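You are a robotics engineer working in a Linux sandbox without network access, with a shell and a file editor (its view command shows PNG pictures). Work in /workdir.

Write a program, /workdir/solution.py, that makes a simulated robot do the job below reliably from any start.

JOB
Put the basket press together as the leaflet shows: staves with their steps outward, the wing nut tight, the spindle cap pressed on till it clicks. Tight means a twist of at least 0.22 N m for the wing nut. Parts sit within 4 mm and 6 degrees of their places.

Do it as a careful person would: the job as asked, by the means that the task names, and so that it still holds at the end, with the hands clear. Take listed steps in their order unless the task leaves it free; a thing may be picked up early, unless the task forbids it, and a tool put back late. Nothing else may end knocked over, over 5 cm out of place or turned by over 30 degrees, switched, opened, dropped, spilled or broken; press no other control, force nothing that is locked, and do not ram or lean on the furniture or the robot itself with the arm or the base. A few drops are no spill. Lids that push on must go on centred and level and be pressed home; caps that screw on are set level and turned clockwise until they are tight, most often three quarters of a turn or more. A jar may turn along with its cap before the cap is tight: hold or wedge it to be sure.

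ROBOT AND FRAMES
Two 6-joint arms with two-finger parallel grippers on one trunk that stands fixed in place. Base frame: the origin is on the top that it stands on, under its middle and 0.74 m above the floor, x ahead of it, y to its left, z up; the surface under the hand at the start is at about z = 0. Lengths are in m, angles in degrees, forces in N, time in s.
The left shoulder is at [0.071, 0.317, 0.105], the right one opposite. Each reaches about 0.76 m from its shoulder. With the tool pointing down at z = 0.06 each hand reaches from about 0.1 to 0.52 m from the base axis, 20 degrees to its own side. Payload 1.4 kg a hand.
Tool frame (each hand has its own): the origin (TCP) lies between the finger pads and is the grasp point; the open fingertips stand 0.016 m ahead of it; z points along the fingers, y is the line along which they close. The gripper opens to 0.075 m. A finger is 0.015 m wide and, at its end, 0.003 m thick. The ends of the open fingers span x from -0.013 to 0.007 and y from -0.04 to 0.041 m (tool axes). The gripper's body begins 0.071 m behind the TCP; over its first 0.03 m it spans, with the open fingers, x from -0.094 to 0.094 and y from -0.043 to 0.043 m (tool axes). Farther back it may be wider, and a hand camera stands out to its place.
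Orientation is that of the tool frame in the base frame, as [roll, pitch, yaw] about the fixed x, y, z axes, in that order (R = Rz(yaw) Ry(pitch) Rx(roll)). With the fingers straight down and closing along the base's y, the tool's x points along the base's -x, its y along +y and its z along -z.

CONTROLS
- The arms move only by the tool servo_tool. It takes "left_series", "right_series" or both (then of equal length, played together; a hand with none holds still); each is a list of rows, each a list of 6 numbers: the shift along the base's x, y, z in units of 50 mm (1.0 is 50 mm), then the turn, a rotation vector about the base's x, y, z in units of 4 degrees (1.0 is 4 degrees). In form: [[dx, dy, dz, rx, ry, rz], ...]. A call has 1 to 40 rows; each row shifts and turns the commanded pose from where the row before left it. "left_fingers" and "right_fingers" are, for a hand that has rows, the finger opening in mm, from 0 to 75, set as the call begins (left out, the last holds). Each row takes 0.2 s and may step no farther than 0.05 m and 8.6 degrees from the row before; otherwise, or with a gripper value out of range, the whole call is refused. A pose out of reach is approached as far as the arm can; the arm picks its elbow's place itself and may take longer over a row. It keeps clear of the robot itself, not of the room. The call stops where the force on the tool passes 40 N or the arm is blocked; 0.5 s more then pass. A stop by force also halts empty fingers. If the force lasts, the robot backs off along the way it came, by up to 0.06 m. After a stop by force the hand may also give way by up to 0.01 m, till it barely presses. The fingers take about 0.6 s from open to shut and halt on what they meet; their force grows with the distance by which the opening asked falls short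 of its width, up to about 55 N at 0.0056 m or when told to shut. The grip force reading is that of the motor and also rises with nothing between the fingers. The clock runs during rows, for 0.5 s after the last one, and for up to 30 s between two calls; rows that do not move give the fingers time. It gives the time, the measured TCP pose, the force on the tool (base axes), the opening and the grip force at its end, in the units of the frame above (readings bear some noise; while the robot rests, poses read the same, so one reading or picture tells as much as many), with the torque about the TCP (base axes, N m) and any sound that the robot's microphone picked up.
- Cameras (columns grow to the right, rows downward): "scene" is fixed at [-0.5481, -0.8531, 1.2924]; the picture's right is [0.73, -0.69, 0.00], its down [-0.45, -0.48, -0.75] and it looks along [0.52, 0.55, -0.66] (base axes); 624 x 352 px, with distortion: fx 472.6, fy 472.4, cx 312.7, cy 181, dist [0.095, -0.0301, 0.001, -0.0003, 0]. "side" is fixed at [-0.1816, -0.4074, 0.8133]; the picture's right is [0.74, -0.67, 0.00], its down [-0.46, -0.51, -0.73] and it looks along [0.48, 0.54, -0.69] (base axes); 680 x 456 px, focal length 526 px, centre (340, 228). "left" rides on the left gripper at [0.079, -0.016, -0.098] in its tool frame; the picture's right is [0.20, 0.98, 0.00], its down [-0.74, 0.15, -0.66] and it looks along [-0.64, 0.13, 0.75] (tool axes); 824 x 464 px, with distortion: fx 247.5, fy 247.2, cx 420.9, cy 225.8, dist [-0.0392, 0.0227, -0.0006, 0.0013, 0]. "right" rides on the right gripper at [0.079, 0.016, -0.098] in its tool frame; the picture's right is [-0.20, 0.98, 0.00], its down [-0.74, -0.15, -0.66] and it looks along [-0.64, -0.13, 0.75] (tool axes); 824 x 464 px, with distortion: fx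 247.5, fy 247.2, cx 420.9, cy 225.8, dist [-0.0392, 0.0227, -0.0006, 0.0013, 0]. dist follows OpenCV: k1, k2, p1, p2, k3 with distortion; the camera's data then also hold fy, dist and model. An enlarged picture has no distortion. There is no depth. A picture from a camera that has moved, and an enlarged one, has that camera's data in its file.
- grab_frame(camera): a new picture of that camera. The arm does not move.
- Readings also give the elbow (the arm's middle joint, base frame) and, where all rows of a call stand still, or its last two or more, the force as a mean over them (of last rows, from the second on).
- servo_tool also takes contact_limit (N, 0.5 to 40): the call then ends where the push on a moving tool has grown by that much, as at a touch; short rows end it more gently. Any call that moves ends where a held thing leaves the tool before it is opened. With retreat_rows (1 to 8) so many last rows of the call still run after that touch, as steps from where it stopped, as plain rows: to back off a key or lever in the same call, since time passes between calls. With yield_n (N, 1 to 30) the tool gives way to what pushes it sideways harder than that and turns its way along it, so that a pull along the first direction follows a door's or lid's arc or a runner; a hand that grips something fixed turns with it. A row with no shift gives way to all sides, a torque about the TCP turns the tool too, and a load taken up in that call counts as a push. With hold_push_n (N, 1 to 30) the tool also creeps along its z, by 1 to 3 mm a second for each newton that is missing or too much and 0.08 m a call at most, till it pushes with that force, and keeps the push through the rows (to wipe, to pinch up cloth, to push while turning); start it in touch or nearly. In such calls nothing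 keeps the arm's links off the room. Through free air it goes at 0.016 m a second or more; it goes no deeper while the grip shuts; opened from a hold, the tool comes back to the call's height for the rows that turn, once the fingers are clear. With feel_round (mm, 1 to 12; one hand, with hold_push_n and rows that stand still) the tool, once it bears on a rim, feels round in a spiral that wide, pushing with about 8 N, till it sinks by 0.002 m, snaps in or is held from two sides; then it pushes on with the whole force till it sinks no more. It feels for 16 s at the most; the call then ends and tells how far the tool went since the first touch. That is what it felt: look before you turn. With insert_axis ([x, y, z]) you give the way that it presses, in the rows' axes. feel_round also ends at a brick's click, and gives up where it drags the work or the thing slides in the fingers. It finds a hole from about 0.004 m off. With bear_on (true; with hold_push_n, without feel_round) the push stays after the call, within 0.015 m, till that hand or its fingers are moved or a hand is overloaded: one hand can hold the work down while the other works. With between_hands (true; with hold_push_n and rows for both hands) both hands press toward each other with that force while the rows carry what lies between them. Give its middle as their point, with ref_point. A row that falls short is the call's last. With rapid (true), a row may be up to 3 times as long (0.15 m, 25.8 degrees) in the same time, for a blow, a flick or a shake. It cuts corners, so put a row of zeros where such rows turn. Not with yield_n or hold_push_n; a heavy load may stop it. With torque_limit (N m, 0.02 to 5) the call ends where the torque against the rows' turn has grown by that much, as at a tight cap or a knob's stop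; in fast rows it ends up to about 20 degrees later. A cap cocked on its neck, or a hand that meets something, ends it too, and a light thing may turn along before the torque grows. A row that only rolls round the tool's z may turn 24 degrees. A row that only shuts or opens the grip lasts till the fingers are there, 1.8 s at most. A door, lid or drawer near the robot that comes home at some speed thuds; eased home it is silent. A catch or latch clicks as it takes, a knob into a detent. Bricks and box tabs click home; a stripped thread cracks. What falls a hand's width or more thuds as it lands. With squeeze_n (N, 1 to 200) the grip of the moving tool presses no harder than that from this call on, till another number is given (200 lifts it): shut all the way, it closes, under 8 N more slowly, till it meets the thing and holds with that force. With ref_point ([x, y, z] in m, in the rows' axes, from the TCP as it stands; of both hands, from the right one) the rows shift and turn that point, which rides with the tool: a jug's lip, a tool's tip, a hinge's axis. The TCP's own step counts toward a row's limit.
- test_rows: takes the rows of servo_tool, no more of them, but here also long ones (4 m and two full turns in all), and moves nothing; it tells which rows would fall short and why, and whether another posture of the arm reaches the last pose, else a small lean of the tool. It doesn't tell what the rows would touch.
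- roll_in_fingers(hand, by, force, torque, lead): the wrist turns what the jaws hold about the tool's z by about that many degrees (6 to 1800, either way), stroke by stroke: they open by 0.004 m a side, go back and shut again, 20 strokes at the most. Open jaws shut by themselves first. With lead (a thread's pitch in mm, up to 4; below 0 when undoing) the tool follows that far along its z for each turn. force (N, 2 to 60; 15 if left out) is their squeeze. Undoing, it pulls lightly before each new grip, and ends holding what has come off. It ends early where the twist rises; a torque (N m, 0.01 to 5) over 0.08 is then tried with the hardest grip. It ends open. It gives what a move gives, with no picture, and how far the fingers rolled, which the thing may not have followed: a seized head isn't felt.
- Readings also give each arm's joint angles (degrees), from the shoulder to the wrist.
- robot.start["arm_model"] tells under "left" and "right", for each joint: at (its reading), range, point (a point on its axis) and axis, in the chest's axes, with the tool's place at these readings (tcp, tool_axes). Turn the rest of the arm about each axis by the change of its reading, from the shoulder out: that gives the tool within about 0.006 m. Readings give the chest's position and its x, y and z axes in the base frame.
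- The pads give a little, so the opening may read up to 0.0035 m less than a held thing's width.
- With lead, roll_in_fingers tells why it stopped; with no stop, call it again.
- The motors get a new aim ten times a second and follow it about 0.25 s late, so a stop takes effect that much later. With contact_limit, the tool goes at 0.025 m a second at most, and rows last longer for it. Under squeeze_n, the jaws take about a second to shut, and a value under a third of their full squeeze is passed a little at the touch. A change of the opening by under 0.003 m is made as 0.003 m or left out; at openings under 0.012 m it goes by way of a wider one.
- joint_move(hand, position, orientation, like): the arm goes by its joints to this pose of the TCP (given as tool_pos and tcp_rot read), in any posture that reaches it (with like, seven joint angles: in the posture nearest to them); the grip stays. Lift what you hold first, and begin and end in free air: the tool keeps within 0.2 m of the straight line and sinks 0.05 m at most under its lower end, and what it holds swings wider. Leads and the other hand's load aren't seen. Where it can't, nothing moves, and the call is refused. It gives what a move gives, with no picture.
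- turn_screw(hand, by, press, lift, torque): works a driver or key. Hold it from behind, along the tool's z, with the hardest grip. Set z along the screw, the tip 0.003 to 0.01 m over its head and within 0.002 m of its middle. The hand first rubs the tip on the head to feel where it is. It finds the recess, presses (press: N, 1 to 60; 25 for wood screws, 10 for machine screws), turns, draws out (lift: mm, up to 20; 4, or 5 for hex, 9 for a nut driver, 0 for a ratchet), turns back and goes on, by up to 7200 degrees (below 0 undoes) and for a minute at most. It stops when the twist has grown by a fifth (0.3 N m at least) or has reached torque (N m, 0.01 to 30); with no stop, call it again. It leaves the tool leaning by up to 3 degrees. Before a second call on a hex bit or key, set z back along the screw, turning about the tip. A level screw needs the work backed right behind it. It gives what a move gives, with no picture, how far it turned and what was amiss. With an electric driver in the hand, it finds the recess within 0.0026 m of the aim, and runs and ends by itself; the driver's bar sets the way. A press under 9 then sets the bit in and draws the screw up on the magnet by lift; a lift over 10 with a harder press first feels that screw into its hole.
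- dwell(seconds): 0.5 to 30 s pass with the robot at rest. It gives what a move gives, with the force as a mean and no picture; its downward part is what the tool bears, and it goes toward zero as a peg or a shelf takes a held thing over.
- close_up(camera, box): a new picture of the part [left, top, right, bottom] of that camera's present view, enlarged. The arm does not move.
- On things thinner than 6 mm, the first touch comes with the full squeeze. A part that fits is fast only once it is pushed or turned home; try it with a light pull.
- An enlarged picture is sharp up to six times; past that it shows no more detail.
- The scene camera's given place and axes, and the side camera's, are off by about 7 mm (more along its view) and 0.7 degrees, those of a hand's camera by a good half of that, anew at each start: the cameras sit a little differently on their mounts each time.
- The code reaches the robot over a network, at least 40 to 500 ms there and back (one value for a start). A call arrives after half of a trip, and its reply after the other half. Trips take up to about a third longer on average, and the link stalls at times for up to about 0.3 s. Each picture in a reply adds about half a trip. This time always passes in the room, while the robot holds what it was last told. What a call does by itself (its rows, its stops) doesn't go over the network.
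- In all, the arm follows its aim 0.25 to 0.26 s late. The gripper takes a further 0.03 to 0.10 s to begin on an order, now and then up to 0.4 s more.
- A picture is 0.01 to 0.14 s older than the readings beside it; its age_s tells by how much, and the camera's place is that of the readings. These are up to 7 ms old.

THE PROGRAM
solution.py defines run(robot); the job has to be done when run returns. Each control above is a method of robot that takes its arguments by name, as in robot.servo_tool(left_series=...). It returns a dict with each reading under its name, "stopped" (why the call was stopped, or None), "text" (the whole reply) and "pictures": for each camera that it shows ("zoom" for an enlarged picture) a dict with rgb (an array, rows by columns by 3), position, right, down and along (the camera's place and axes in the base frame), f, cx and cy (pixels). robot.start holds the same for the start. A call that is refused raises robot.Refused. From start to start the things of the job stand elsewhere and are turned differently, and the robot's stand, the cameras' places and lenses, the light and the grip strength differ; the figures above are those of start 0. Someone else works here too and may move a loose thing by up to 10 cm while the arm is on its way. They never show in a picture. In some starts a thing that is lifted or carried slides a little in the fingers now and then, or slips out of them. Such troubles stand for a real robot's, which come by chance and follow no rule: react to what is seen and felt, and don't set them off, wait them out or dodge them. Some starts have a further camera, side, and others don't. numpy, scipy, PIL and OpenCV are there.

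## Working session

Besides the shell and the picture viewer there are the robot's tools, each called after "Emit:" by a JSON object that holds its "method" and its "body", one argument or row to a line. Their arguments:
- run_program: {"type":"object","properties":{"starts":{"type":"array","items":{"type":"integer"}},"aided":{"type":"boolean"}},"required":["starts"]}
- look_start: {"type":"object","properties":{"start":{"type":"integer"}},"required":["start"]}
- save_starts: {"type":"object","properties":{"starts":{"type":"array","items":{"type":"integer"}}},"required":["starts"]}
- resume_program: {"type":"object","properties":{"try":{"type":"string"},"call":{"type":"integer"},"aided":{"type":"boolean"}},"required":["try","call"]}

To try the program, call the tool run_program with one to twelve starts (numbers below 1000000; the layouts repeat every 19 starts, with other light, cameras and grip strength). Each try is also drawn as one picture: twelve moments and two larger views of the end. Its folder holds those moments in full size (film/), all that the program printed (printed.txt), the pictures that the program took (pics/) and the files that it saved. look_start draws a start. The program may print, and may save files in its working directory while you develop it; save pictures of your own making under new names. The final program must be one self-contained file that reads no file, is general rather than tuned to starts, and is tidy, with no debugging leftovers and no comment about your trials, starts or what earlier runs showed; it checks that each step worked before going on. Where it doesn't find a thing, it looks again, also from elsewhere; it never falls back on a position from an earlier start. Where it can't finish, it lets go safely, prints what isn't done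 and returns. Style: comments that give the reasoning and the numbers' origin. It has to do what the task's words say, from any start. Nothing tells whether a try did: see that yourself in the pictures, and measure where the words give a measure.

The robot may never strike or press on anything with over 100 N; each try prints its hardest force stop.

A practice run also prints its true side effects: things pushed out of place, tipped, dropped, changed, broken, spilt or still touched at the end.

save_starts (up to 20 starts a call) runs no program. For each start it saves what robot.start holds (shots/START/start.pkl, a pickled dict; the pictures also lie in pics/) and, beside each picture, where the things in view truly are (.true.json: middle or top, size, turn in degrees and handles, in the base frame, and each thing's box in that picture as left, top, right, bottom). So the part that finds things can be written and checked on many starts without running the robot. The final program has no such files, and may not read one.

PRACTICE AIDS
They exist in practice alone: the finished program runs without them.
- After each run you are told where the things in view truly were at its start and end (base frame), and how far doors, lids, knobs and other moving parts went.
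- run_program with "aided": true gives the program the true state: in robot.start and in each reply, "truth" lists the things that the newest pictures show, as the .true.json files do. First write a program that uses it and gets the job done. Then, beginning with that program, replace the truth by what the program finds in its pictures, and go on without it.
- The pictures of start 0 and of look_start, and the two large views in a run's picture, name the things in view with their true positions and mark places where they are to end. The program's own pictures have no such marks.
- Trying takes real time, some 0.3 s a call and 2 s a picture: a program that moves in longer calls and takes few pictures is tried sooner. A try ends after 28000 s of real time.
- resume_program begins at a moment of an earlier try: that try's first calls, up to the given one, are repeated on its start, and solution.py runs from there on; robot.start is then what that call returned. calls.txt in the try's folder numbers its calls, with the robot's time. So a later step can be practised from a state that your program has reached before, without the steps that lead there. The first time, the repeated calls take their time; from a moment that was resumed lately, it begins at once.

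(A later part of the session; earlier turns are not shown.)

```bash
cd /workdir; cat src/0_head* src/a_geo* src/b_parts*
```

```text
"""Puts the basket press together with two arms and their hand cameras."""

import contextlib
import copy
import functools
import itertools
import math

import cv2
import numpy as np
from scipy.optimize import least_squares, linear_sum_assignment
from scipy.spatial import ConvexHull
from scipy.spatial.distance import cdist
from scipy.spatial.transform import Rotation

MM = 0.001
DEG = math.pi / 180
UP = np.array([0.0, 0.0, 1.0])


class Trouble(Exception):
    """A step did not work; the text says what was seen or felt."""


class Impasse(Trouble):
    """A trouble that beginning the step again would not mend."""


# ---------------------------------------------------------------------------
# Rigid motions. A pose is a 4 x 4 matrix; lengths are in metres.
# ---------------------------------------------------------------------------

def turn(vector):
    return cv2.Rodrigues(np.asarray(vector, float))[0]


def turn_vector(R):
    return Rotation.from_matrix(R[:3, :3]).as_rotvec()


def pose(R=None, p=(0, 0, 0)):
    T = np.eye(4)
    if R is not None:
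        T[:3, :3] = R
    T[:3, 3] = p
    return T


def shift(x=0.0, y=0.0, z=0.0):
    return pose(None, (x, y, z))


def rot_x(degrees):
    return pose(turn([degrees * DEG, 0, 0]))


def rot_y(degrees):
    return pose(turn([0, degrees * DEG, 0]))


def rot_z(degrees):
    return pose(turn([0, 0, degrees * DEG]))


def inverse(T):
    return pose(T[:3, :3].T, -T[:3, :3].T @ T[:3, 3])


def apply(T, points):
    return np.asarray(points, float) @ T[:3, :3].T + T[:3, 3]


def unit(v):
    v = np.asarray(v, float)
    return v / (np.linalg.norm(v, axis=-1, keepdims=True) + 1e-12)


def yaw_of(T):
    return math.atan2(T[1, 0] - T[0, 1], T[0, 0] + T[1, 1]) / DEG


def tilt_of(T):
    return math.acos(np.clip(T[2, 2], -1, 1)) / DEG


def wrap(degrees, period=360.0):
    return (degrees + period / 2) % period - period / 2


def upright(T):
    """The same place and heading, without any tilt."""
    return shift(*T[:3, 3]) @ rot_z(yaw_of(T))


def about(point, vector):
    """A turn about an axis through this point."""
    return shift(*point) @ pose(turn(vector)) @ shift(*-np.asarray(point))


def blend(A, B, t):
    """The pose a share t of the straight way from A to B."""
    R = turn(t * turn_vector(B[:3, :3] @ A[:3, :3].T)) @ A[:3, :3]
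    return pose(R, A[:3, 3] + t * (B[:3, 3] - A[:3, 3]))


def gap(A, B):
    """Shift and turn, in the outer axes, that take pose A to pose B."""
    return np.r_[B[:3, 3] - A[:3, 3], turn_vector(B[:3, :3] @ A[:3, :3].T)]


def moved(T, step):
    """Pose T after a shift and a turn about its own origin, in the outer axes."""
    return pose(turn(step[3:]) @ T[:3, :3], T[:3, 3] + step[:3])


# ---------------------------------------------------------------------------
# Shapes: the edges a camera can see, and the solids that hide edges.
# ---------------------------------------------------------------------------

def sample_count(length):
    return max(2, int(round(length / (1.5 * MM))))


class Shape:
    """A rigid thing in its own frame. Its builders take millimetres."""

    def __init__(self):
        self.points = np.zeros((0, 3))
        self.tangents = np.zeros((0, 3))
        self.cones = []     # (r0, z0, r1, z1) about z: outlines depend on the eye
        self.hulls = []     # convex solids, as rows [normal, offset]
        self.tubes = []     # (inner r, outer r, z0, z1) about z
        self.blocks = []    # corners around each of these solids

    def _edges(self, points, tangents):
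        self.points = np.vstack([self.points, points])
        self.tangents = np.vstack([self.tangents, unit(tangents)])

    def lines(self, corners, closed=False):
        corners = np.asarray(corners, float) * MM
        for a, b in zip(corners, np.roll(corners, -1, 0) if closed else corners[1:]):
            n = sample_count(np.linalg.norm(b - a))
            t = (np.arange(n)[:, None] + 0.5) / n
            self._edges(a + t * (b - a), np.tile(b - a, (n, 1)))

    def arc(self, r, z, centre=(0, 0), span=math.pi):
        n = sample_count(2 * span * r * MM)
        a = span * ((np.arange(n) + 0.5) * 2 / n - 1)
        self._edges(np.c_[centre[0] + r * np.cos(a), centre[1] + r * np.sin(a), 0 * a + z] * MM,
                    np.c_[-np.sin(a), np.cos(a), 0 * a])

    def lathe(self, profile):
        """Rims and outlines of a turned surface, given as (r, z) pairs."""
        for r, z in profile:
            self.arc(r, z)
        for a, b in zip(profile, profile[1:]):
            if abs(b[1] - a[1]) > 2:
                self.cones.append(np.r_[a, b] * MM)

    def tube(self, inner, outer, z0, z1):
        self.tubes.append(np.array([inner, outer, z0, z1]) * MM)
        self.blocks.append(np.array([(outer * math.cos(a), outer * math.sin(a), z) for z in (z0, z1)
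                                     for a in np.arange(16) * math.pi / 8]) * MM)

    def solid(self, corners):
        corners = np.asarray(corners, float) * MM
        self.hulls.append(np.unique(ConvexHull(corners).equations.round(7), axis=0))
        self.blocks.append(corners)

    def prism(self, near, far, edges=True):
        """A convex solid between two matching outlines."""
        self.solid(np.vstack([near, far]))
        if edges:
            self.lines(near, True)
            self.lines(far, True)
            for a, b in zip(near, far):
                self.lines([a, b])

    def box(self, x, y, z, edges=True):
        ring = [(x[0], y[0]), (x[1], y[0]), (x[1], y[1]), (x[0], y[1])]
        self.prism([(*c, z[0]) for c in ring], [(*c, z[1]) for c in ring], edges)

    def add(self, other, T):
        """Take in the straight edges and convex solids of another shape."""
        self._edges(apply(T, other.points), other.tangents @ T[:3, :3].T)
        self.hulls += [h @ inverse(T) for h in other.hulls]
        self.blocks += [apply(T, block) for block in other.blocks]

    def edges_from(self, eye):
        """Points and tangents of all edges and outlines, for an eye at this place."""
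        points, tangents = [self.points], [self.tangents]
        reach, bearing = math.hypot(eye[0], eye[1]), math.atan2(eye[1], eye[0])
        for r0, z0, r1, z1 in self.cones:
            cosine = (r0 + (r1 - r0) / (z1 - z0) * (eye[2] - z0)) / max(reach, 1e-6)
            n = sample_count(abs(z1 - z0))
            t = (np.arange(n)[:, None] + 0.5) / n
            for side in (-1, 1) if abs(cosine) < 1 else ():
                a = bearing + side * math.acos(cosine)
                low = np.array([r0 * math.cos(a), r0 * math.sin(a), z0])
                high = np.array([r1 * math.cos(a), r1 * math.sin(a), z1])
                points.append(low + t * (high - low))
                tangents.append(np.tile(unit(high - low), (n, 1)))
        return np.vstack(points), np.vstack(tangents)

    def hides(self, eye, points, skin=0.08 * MM):
        """Which points lie behind a solid of this shape, shrunk by skin."""
        hidden = np.zeros(len(points), bool)
        rays = eye - points
        with np.errstate(divide="ignore", invalid="ignore"):
            for hull in self.hulls:
                out = points @ hull[:, :3].T + hull[:, 3] + skin
                rate = rays @ hull[:, :3].T
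                t = -out / rate
                enter = np.where(rate < 0, t, 0).max(1)
                leave = np.where(rate >= 0, t, 1).min(1)
                hidden |= np.maximum(enter, 0) < np.minimum(leave, 1)
            a = (rays[:, :2] ** 2).sum(1) + 1e-12
            b = (rays[:, :2] * points[:, :2]).sum(1) / a
            c = (points[:, :2] ** 2).sum(1)
            for inner, outer, z0, z1 in self.tubes:
                ta = (z0 + skin - points[:, 2]) / rays[:, 2]
                tb = (z1 - skin - points[:, 2]) / rays[:, 2]
                half = np.sqrt(b * b - (c - (outer - skin) ** 2) / a)
                enter = np.maximum(np.maximum(np.minimum(ta, tb), -b - half), 0)
                leave = np.minimum(np.minimum(np.maximum(ta, tb), -b + half), 1)
                half = np.sqrt(b * b - (c - (inner + skin) ** 2) / a)
                in_bore = (inner > 0) & (enter >= -b - half) & (leave <= -b + half)
                hidden |= (enter < leave) & ~in_bore
        return hidden

    def distance(self, points):
        """How far points are from the solids; never more than the truth, below 0 inside."""
        least = np.full(len(points), np.inf)
        for hull in self.hulls:
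            least = np.minimum(least, (hull[:, :3] @ points.T + hull[:, 3:]).max(0))
        r, z = np.hypot(points[:, 0], points[:, 1]), points[:, 2]
        for inner, outer, z0, z1 in self.tubes:
            across = np.maximum(inner - r if inner else -1, r - outer)
            along = np.maximum(z0 - z, z - z1)
            least = np.minimum(least, np.where(np.minimum(across, along) > 0,
                                               np.hypot(across, along), np.maximum(across, along)))
        return least


# ---------------------------------------------------------------------------
# Fitting shapes to the edges in pictures.
# ---------------------------------------------------------------------------

class Link:
    """A pose that a fit may change, with how well it is known beforehand.

    The spread is (x, y, z in mm, then turns about x, y, z in degrees) in the
    link's own axes. A link without a spread stays as it is.
    """

    def __init__(self, T, spread=None):
        self.T = T.copy()
        self.prior = T.copy()
        self.weight = None
        if spread is not None:
            self.weight = np.diag((np.array(spread) * ([MM] * 3 + [DEG] * 3)) ** -2.0)

    def offset(self):
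        D = inverse(self.prior) @ self.T
        return np.r_[D[:3, 3], turn_vector(D)]


def chain_pose(chain):
    T = np.eye(4)
    for link in chain:
        T = T @ link.T
    return T


class Item:
    """A shape placed by a chain of links. One that is not fitted only hides others."""

    def __init__(self, shape, *chain, fitted=True, margin=0.0):
        self.shape, self.chain, self.fitted, self.margin = shape, chain, fitted, margin


class View:
    """A picture, the chain of links that places its camera, and what it shows."""

    def __init__(self, picture, chain, items=()):
        self.picture, self.chain, self.items = picture, chain, list(items)
        self.size = np.array(picture["rgb"].shape[1::-1])
        self.f = picture["f"]
        # On a log scale a dark edge in the shade counts as much as a lit one.
        self.image = np.log(cv2.GaussianBlur(picture["rgb"].astype(np.float32), (0, 0), 0.8) + 25)

    def pixels(self, local):
        """Pixels of points given in the camera's axes."""
        p = self.picture
        depth = np.maximum(local[:, 2], 1e-3)
        x, y = np.clip(local[:, 0] / depth, -3, 3), np.clip(local[:, 1] / depth, -3, 3)
        if "dist" in p:
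            k1, k2, p1, p2, k3 = p["dist"]
            r2 = x * x + y * y
            g = np.maximum(1 + r2 * (k1 + r2 * (k2 + r2 * k3)), 0.7)
            x, y = (x * g + 2 * p1 * x * y + p2 * (r2 + 2 * x * x),
                    y * g + 2 * p2 * x * y + p1 * (r2 + 2 * y * y))
        # Arrays count from the first pixel's middle, the camera data from its corner.
        return np.c_[p["cx"] + p["f"] * x, p["cy"] + p.get("fy", p["f"]) * y] - 0.5

    def project(self, points):
        return self.pixels(apply(inverse(chain_pose(self.chain)), np.atleast_2d(points)))

    def scale(self, point):
        """Pixels to the millimetre at this point."""
        return self.f * MM / apply(inverse(chain_pose(self.chain)), point)[2]

    def traces(self):
        """For each fitted item, the stretches of its edges that this picture shows."""
        camera = chain_pose(self.chain)
        placed = [(item, chain_pose(item.chain)) for item in self.items]
        found = []
        for item, T in placed:
            if not item.fitted:
                continue
            points, tangents = item.shape.edges_from(apply(inverse(T), camera[:3, 3]))
            to_camera = inverse(camera) @ T
            local = apply(to_camera, points)
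            at = self.pixels(local)
            along = self.pixels(local + 1.5 * MM * tangents @ to_camera[:3, :3].T) - at
            length = np.linalg.norm(along, axis=1)
            # Edges seen end on have no direction in the picture.
            keep = (local[:, 2] > 0.02) & (length > 0.35 * MM * self.f / local[:, 2])
            keep &= ((at > 3) & (at < self.size - 4)).all(1)
            index = np.flatnonzero(keep)
            for other, U in placed:
                if len(index):
                    skin = 0.08 * MM if other is item else 0.08 * MM - other.margin
                    inside = inverse(U)
                    index = index[~other.shape.hides(apply(inside, camera[:3, 3]),
                                                     apply(inside @ T, points[index]), skin)]
            if len(index):
                found.append(Trace(self, item, points[index], at[index], along[index]))
        return found


class Trace:
    """Sample points on one item's edges in one view, with the picture's edges near them."""

    def __init__(self, view, item, points, at, along):
        self.view, self.item, self.points, self.at = view, item, points, at
        self.length = np.linalg.norm(along, axis=1)
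        self.along = unit(along)
        self.normal = self.along[:, ::-1] * [-1, 1]

    def search(self, radius):
        """Find the edges within radius pixels across each sample."""
        steps = np.arange(-radius - 2, radius + 3, dtype=np.float32)
        line = self.at[:, None] + steps[None, :, None] * self.normal[:, None]
        profile = 0
        for t in (-2, -1, 0, 1, 2):
            grid = line + (t * np.clip(self.length / 4, 0.5, 1.5))[:, None, None] * self.along[:, None]
            profile = profile + cv2.remap(self.view.image, grid.astype(np.float32), None,
                                          cv2.INTER_LINEAR, borderMode=cv2.BORDER_REPLICATE)
        slope = np.sqrt((((profile[:, 2:] - profile[:, :-2]) / 10) ** 2).mean(2))
        before, here, after = slope[:, :-2], slope[:, 1:-1], slope[:, 2:]
        peak = (here > before) & (here >= after)
        # Grain gives slopes up to about 0.008 a pixel; from 0.04 on an edge is plain.
        over = np.maximum(here - 0.008, 0)
        strength = np.where(peak, over / (over + 0.03), 0)
        place = steps[2:-2] + 0.5 * (before - after) / np.minimum(before - 2 * here + after, -1e-9)
        best = np.argsort(-strength, axis=1)[:, :6]
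        self.strength = np.take_along_axis(strength, best, 1)
        self.place = np.take_along_axis(np.where(peak, place, 0), best, 1)

    def match(self, sigma):
        """Each sample's distance to its likely edge (pixels) and the trust in it."""
        camera = chain_pose(self.view.chain)
        self.world = apply(chain_pose(self.item.chain), self.points)
        self.local = apply(inverse(camera), self.world)
        now = ((self.view.pixels(self.local) - self.at) * self.normal).sum(1)
< truncated lines 377-387 >
.../ z)[:, None]) @ chain_pose(self.view.chain)[:3, :3].T

    def rows(self, slots):
        """The same for the steps of all free links."""
        g = self.gradient()
        J = np.zeros((len(g), 6 * len(slots)))
        for chain, sign in ((self.item.chain, 1), (self.view.chain, -1)):
            T = np.eye(4)
            for link in chain:
                T = T @ link.T
                if link in slots:
                    k = 6 * slots[link]
                    J[:, k:k + 3] += sign * g @ T[:3, :3]
                    J[:, k + 3:k + 6] += sign * np.cross(self.world - T[:3, 3], g) @ T[:3, :3]
        return J

    def scale(self):
        """Pixels to the millimetre."""
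        depth = np.median(apply(inverse(chain_pose(self.view.chain)) @ chain_pose(self.item.chain),
                                self.points)[:, 2])
        return self.view.f * MM / depth


class Fit:
    """Moves the free links until the shapes' edges lie on the pictures' edges.

    The search narrows through the given widths (mm on the thing itself).
    """

    def __init__(self, views, widths=(2.0, 1.0, 0.5, 0.25)):
        self.slots = {}
        for view in views:
            for link in [*view.chain, *(k for item in view.items for k in item.chain)]:
                if link.weight is not None:
                    self.slots.setdefault(link, len(self.slots))
        for width in widths:
            self.traces = [trace for view in views for trace in view.traces()]
            for trace in self.traces:
                trace.px_per_mm = trace.scale()
                trace.sigma = float(np.clip(width * trace.px_per_mm, 0.6, 20))
                trace.search(int(3 * trace.sigma + 2))
            for _ in range(4 if self.slots else 0):
                self.step()
        for trace in self.traces:
            trace.match(max(0.8, 0.3 * trace.px_per_mm))

    def step(self):
        n = 6 * len(self.slots)
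        H, b = np.zeros((n, n)), np.zeros(n)
        for link, k in self.slots.items():
            H[6 * k:6 * k + 6, 6 * k:6 * k + 6] = link.weight
            b[6 * k:6 * k + 6] = -link.weight @ link.offset()
        for trace in self.traces:
            away, trust = trace.match(trace.sigma)
            # Neighbouring samples share their errors: some 20 pixels make one measurement.
            w = trust * np.minimum(trace.length, 5) / 20 / trace.sigma ** 2
            J = trace.rows(self.slots)
            H += J.T @ (J * w[:, None])
            b += J.T @ (w * away)
        change = np.linalg.solve(H, b)
        for link, k in self.slots.items():
            link.T = link.T @ pose(turn(change[6 * k + 3:6 * k + 6]), change[6 * k:6 * k + 3])

    def seen(self, *items):
        """Millimetres of edge in view, of these items or of all."""
        return 1.5 * sum(len(t.points) for t in self.traces if not items or t.item in items)

    def score(self, *items):
        """How well edges in view lie on picture edges: 0 not at all, near 1 everywhere."""
        support = [t.support for t in self.traces if not items or t.item in items]
        return float(np.concatenate(support).mean()) if support else 0.0

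    def evidence(self):
        """Millimetres of edge borne out beyond chance. Unlike the score, it gains nothing from hiding."""
        return self.seen() * (self.score() - 0.25)


def best_fit(views, link, starts, widths=(2, 1, 0.5, 0.25), worth=Fit.score, margin=0):
    """Fit from several starting poses of one link, and keep the best; a later one has to win by the margin."""
    links = {k for view in views for k in [*view.chain, *(k for item in view.items for k in item.chain)]}
    before, best = {k: k.T for k in links}, None
    for start in starts or [link.T]:
        for k in links:
            k.T = before[k]
        link.T = start
        fit = Fit(views, widths)
        if best is None or worth(fit) > worth(best) + margin:
            best, after = fit, {k: k.T for k in links}
    for k in links:
        k.T = after[k]
    return best


def edge_maps(view, blur):
    """How much of an edge there is at each pixel, for eight directions of its normal."""
    gx, gy = (cv2.Sobel(view.image, cv2.CV_32F, *order) / 8 for order in ((1, 0), (0, 1)))
    maps = []
    for angle in np.arange(8) * math.pi / 8:
        c, s = math.cos(angle), math.sin(angle)
        across, along = (np.sqrt((g ** 2).mean(2)) for g in (gx * c + gy * s, gy * c - gx * s))
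        over = np.maximum(across - 2 * along - 0.005, 0)
        maps.append(cv2.GaussianBlur(cv2.dilate(over / (over + 0.03), np.ones((2, 2))), (0, 0), blur))
    return np.array(maps)


def sweep(view, maps, shape, T, offsets, free=None):
    """How well a shape's edges meet the picture's, at pose T shifted by each offset.

    For a wide search, free marks the pixels that count; else what is in view at T counts.
    """
    camera = chain_pose(view.chain)
    eye = apply(inverse(T), camera[:3, 3])
    points, tangents = shape.edges_from(eye)
    pick = np.random.default_rng(0).permutation(len(points))[:500]
    pick = pick[~shape.hides(eye, points[pick])]
    for item in view.items if free is None else ():
        if not item.fitted:
            inside = inverse(chain_pose(item.chain))
            pick = pick[~item.shape.hides(apply(inside, camera[:3, 3]), apply(inside @ T, points[pick]))]
    pick = pick[:140]
    local = apply(inverse(camera) @ T, points[pick])
    along = view.pixels(local + MM * tangents[pick] @ (inverse(camera) @ T)[:3, :3].T) - view.pixels(local)
    direction = np.round(np.arctan2(along[:, 0], -along[:, 1]) * 8 / math.pi).astype(int) % 8
    shifted = (local + (offsets @ camera[:3, :3])[:, None]).astype(np.float32)
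    at = np.round(view.pixels(shifted.reshape(-1, 3))).reshape(len(offsets), len(pick), 2)
    u, v = np.clip(at, 0, view.size - 1).astype(int).transpose(2, 0, 1)
    counts = (u == at[..., 0]) & (v == at[..., 1]) & (True if free is None else free[v, u])
    return (maps[direction, v, u] * counts).sum(1) / np.maximum(counts.sum(1), 0.7 * len(pick) + 1)


# ---------------------------------------------------------------------------
# The kit and the hand. All sizes are in millimetres, measured in close-ups.
# Each part stands on z = 0 of its own frame, the way up that the leaflet shows.
# ---------------------------------------------------------------------------

DISH_FLOOR = 36.0
SOCKET_CIRCLE = 47.5
SOCKET_TOP = 52.0
THREAD_TOP = 166.0
SPINDLE_TOP = 190.0


def rectangle(x, y, z):
    return np.array([(x, y, z), (-x, y, z), (-x, -y, z), (x, -y, z)])


def dish_shape(sockets=8):
    """The dish with its spindle and sockets."""
    press = Shape()
    press.lathe([(90, 35.2), (90, 50), (85.8, 50)])
    press.arc(85.8, DISH_FLOOR)
    press.tube(85.8, 90, 35.2, 50)
    press.tube(0, 90, 35.2, DISH_FLOOR)
    socket = Shape()
    socket.box((-7.25, 7.25), (-14.35, 14.35), (DISH_FLOOR, SOCKET_TOP))
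    socket.lines(rectangle(3.95, 11.05, SOCKET_TOP), True)
    for k in range(sockets):
        press.add(socket, rot_z(45 * k) @ shift(SOCKET_CIRCLE * MM))
    for r, z0, z1 in ((6, DISH_FLOOR, THREAD_TOP), (4.5, THREAD_TOP, SPINDLE_TOP - 1)):
        press.cones.append(np.array([r, z0, r, z1]) * MM)
        press.tube(0, r, z0, z1)
    press.arc(3.5, SPINDLE_TOP)
    return press


def feet_shape():
    """The three feet, and the spout, which points along -x."""
    feet, foot = Shape(), Shape()
    for z in (0, 4.7):
        foot.lines([(92, 10.9, z), (111, 10.9, z), (111, -10.9, z), (92, -10.9, z)])
    foot.box((60, 111), (-10.9, 10.9), (0, 4.7), False)
    foot.box((60, 88), (-10.9, 10.9), (0, 35), False)
    for k in range(3):
        feet.add(foot, rot_z(120 * k))
    feet.box((-112, -88), (-8, 8), (15, 44), False)
    return feet


def press_shape():
    press = dish_shape()
    press.add(feet_shape(), np.eye(4))
    return press


def plate_shape(r, thickness, hub, height, mouth):
    plate = Shape()
    plate.lathe([(r, 0), (r, thickness)])
    plate.lathe([(hub, thickness), (hub, height), (mouth, height)])
    plate.tube(6.7, r, 0, thickness)
    plate.tube(6.7, hub, 0, height)
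    return plate


def hoop_shape(inner, outer, reach):
    """A band with a lug at either end of its x axis."""
    hoop, lug = Shape(), Shape()
    hoop.lathe([(outer, 0), (outer, 13.8), (inner, 13.8)])
    hoop.arc(inner, 0)
    hoop.tube(inner, outer, 0, 13.8)
    for z in (0, 13.8):
        lug.lines([(outer, 4.9, z), (reach, 4.9, z), (reach, -4.9, z), (outer, -4.9, z)])
    for y in (-4.9, 4.9):
        lug.lines([(reach, y, 0), (reach, y, 13.8)])
    lug.box((outer - 1, reach), (-4.9, 4.9), (0, 13.8), False)
    for yaw in (0, 180):
        hoop.add(lug, rot_z(yaw))
    return hoop


def ring_shape(r, height, bore):
    ring = Shape()
    ring.lathe([(r, 0), (r, height), (bore, height)])
    ring.tube(bore, r, 0, height)
    return ring


def nut_shape():
    """The wings lie along x."""
    nut, wing = ring_shape(12.5, 16, 6.5), Shape()
    outline = [(11.4, 0.4), (17.7, 0.4), (28.6, 10.3), (28.6, 25), (16.3, 25), (11.1, 15.8)]
    wing.prism(*([(x, y, z) for x, z in outline] for y in (-3.8, 3.8)))
    for yaw in (0, 180):
        nut.add(wing, rot_z(yaw))
    return nut


def cap_shape():
    cap = Shape()
    cap.lathe([(9, 0), (9, 15.7), (6, 21)])
    cap.tube(0, 9, 0, 15.7)
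    cap.tube(0, 6, 0, 21)
    return cap


def stave_shape():
    """The origin is under the tenon; the steps face +x and curve about the spindle."""
    stave, half, back = Shape(), 15.5, 43.5 - SOCKET_CIRCLE
    profile = [(49, 95), (52.1, 89), (52.1, 68), (55.1, 68), (56.5, 66.3), (56.5, 32), (60, 32), (60, 16.4)]

    def front(r, y, z):
        return math.sqrt(r * r - y * y) - SOCKET_CIRCLE, y, z

    for r, z in profile:
        stave.arc(r, z, (-SOCKET_CIRCLE, 0), math.asin(half / r))
    for y in (-half, half):
        stave.lines([(back, y, 16.4), (back, y, 95)] + [front(r, y, z) for r, z in profile], True)
    for z in (16.4, 95):
        stave.lines([(back, -half, z), (back, half, z)])
    for step in (profile[:2], profile[3:5], profile[6:7]):
        levels = step + [(step[-1][0], 16.4)]
        stave.solid([front(r, y, z) for r, z in levels for y in np.linspace(-half, half, 5)]
                    + [(back, y, z) for _, z in levels for y in (-half, half)])
    stave.box((-4, 4), (-11, 11), (1.4, 16.4))
    stave.solid([(x, y, z) for z, inset in ((0, 1.5), (1.4, 0)) for x in (inset - 4, 4 - inset)
                 for y in (inset - 11, 11 - inset)])
    return stave


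# The staves come in two rows in their rack, steps outward, leaning that way as far as the slots let them.
SLOTS = np.array([rot_z(side) @ shift(33.1 * MM, y * MM, 6 * MM) @ rot_y(1.2)
                  for side in (90, -90) for y in (-93, -31, 31, 93)])


def rack_shape(slots=()):
    """The rack, with staves in these slots."""
    rack = Shape()
    rack.box((-115, 115), (-52, 52), (0, 20))
    for slot in slots:
        rack.add(stave_shape(), slot)
    for slot in () if len(slots) else SLOTS:
        rack.lines(apply(upright(slot), rectangle(4.25, 11.65, 14) * MM) / MM, True)
    return rack


# The leaflet is an A3 card that faces -x and leans back by 30 degrees. Its title and drawings,
# as ovals: the middle across and up the card, the half width and height, and how dark they are.
DRAWINGS = [(97, 288, 106, 9, 0.6), (150, 221, 33, 21, 1), (52, 209, 46, 24, 0.5), (-55, 222, 22, 27, 0.6),
            (-155, 220, 23, 22, 0.5), (150, 131, 24, 27, 0.6), (47, 129, 23, 24, 0.45), (-50, 111, 35, 14, 0.35),
            (-52, 139, 11, 11, 0.7), (-153, 141, 15, 11, 1), (-155, 106, 32, 12, 0.3), (152, 18, 20, 12, 0.4),
            (20, 45, 28, 32, 1), (-129, 47, 27, 29, 1)]


def leaflet_shape():
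    """The card and its prop, with 5 mm to spare."""
    leaflet = Shape()
    leaflet.prism(*([(-5, y, 0), (148, y, 266), (170, y, 0)] for y in (-216, 216)), False)
    return leaflet


# Sections through a finger with the grip shut: z, inner y, outer y, and the x of its rear edge.
# The pad toes in by 3.4 degrees; the front edge, turned to the camera, runs straight at x = 5.5.
BLADE = [(15, -0.4, 2.8, -7.5), (-11.7, 1.2, 7.7, -30), (-35, 2.6, 17, -54), (-50, 3.5, 24, -91),
         (-66, 3.5, 24, -91)]
# The fingertips touch the table this far ahead of the TCP, a little before the blade that shows.
TIP = 18.5


def finger_shape(side):
    finger = Shape()
    mirror = np.array([1, side, 1])
    finger.lines(mirror * [(5.4, 3.16, -45), (5.46, -0.37, 14.5), (5.46, 2.8, 14.5),
                           (5.33, 7.65, -11.7), (5.8, 20, -42)])
    for pair in zip(BLADE, BLADE[1:]):
        finger.solid([mirror * (x, y, z) for z, inner, outer, rear in pair
                      for x in (5.4, rear) for y in (inner, outer)])
    return finger


def palm_shape():
    palm = Shape()
    palm.box((-91, 6), (-41, 41), (-86, -61), False)
    palm.box((-70, -12), (-29, 29), (-165, -86), False)
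    return palm


FINGERS = {side: finger_shape(side) for side in (-1, 1)}
PALM = palm_shape()


def patch(corners, spacing):
    """Points spread over a four-sided patch, from millimetres to metres."""
    a, b, c, d = np.asarray(corners, float)
    u, v = (np.linspace(0, 1, 2 + int(max(np.linalg.norm(p - q), np.linalg.norm(r - s)) / spacing))
            for p, q, r, s in ((a, b, d, c), (a, d, b, c)))
    u, v = (k.reshape(-1, 1) for k in np.meshgrid(u, v))
    return ((1 - v) * (a + u * (b - a)) + v * (d + u * (c - d))) * MM


def bunches(points, size=24):
    """Points split into close-lying bunches of equal size."""
    if len(points) <= size:
        return [np.resize(points, (size, 3))]
    points = points[np.argsort(points[:, np.ptp(points, axis=0).argmax()])]
    return bunches(points[:len(points) // 2], size) + bunches(points[len(points) // 2:], size)


@functools.cache
def hand_skin(opening, camera_side):
    """Bunches of points on the hand, in the tool frame, to keep it off things. The opening is in mm."""
    points, blade = [], [(TIP, *BLADE[0][1:]), *BLADE[1:]]
    for side in (-1, 1):
        for (z0, in0, out0, rear0), (z1, in1, out1, rear1), spacing in zip(blade, blade[1:], (7, 11, 16, 24)):
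            for y0, y1 in ((in0, in1), (out0, out1)):
                face = np.array([(6, y0, z0), (rear0, y0, z0), (rear1, y1, z1), (6, y1, z1)])
                points.append(patch((face + [0, opening / 2, 0]) * [1, side, 1], spacing))
    for z, spacing in ((-61, 11), (-86, 30)):
        points.append(patch([(6, -41, z), (-91, -41, z), (-91, 41, z), (6, 41, z)], spacing))
    # The camera's housing and the strut that carries it.
    y0, y1 = camera_side * 16 - 15, camera_side * 16 + 15
    outline = [(-10, -112), (70, -104), (88, -90), (102, -107), (85, -123)]
    for (x0, z0), (x1, z1) in zip(outline, outline[1:]):
        points.append(patch([(x0, y0, z0), (x1, y0, z1), (x1, y1, z1), (x0, y1, z0)], 12))
    return np.array(bunches(np.unique(np.vstack(points).round(5), axis=0)))
```

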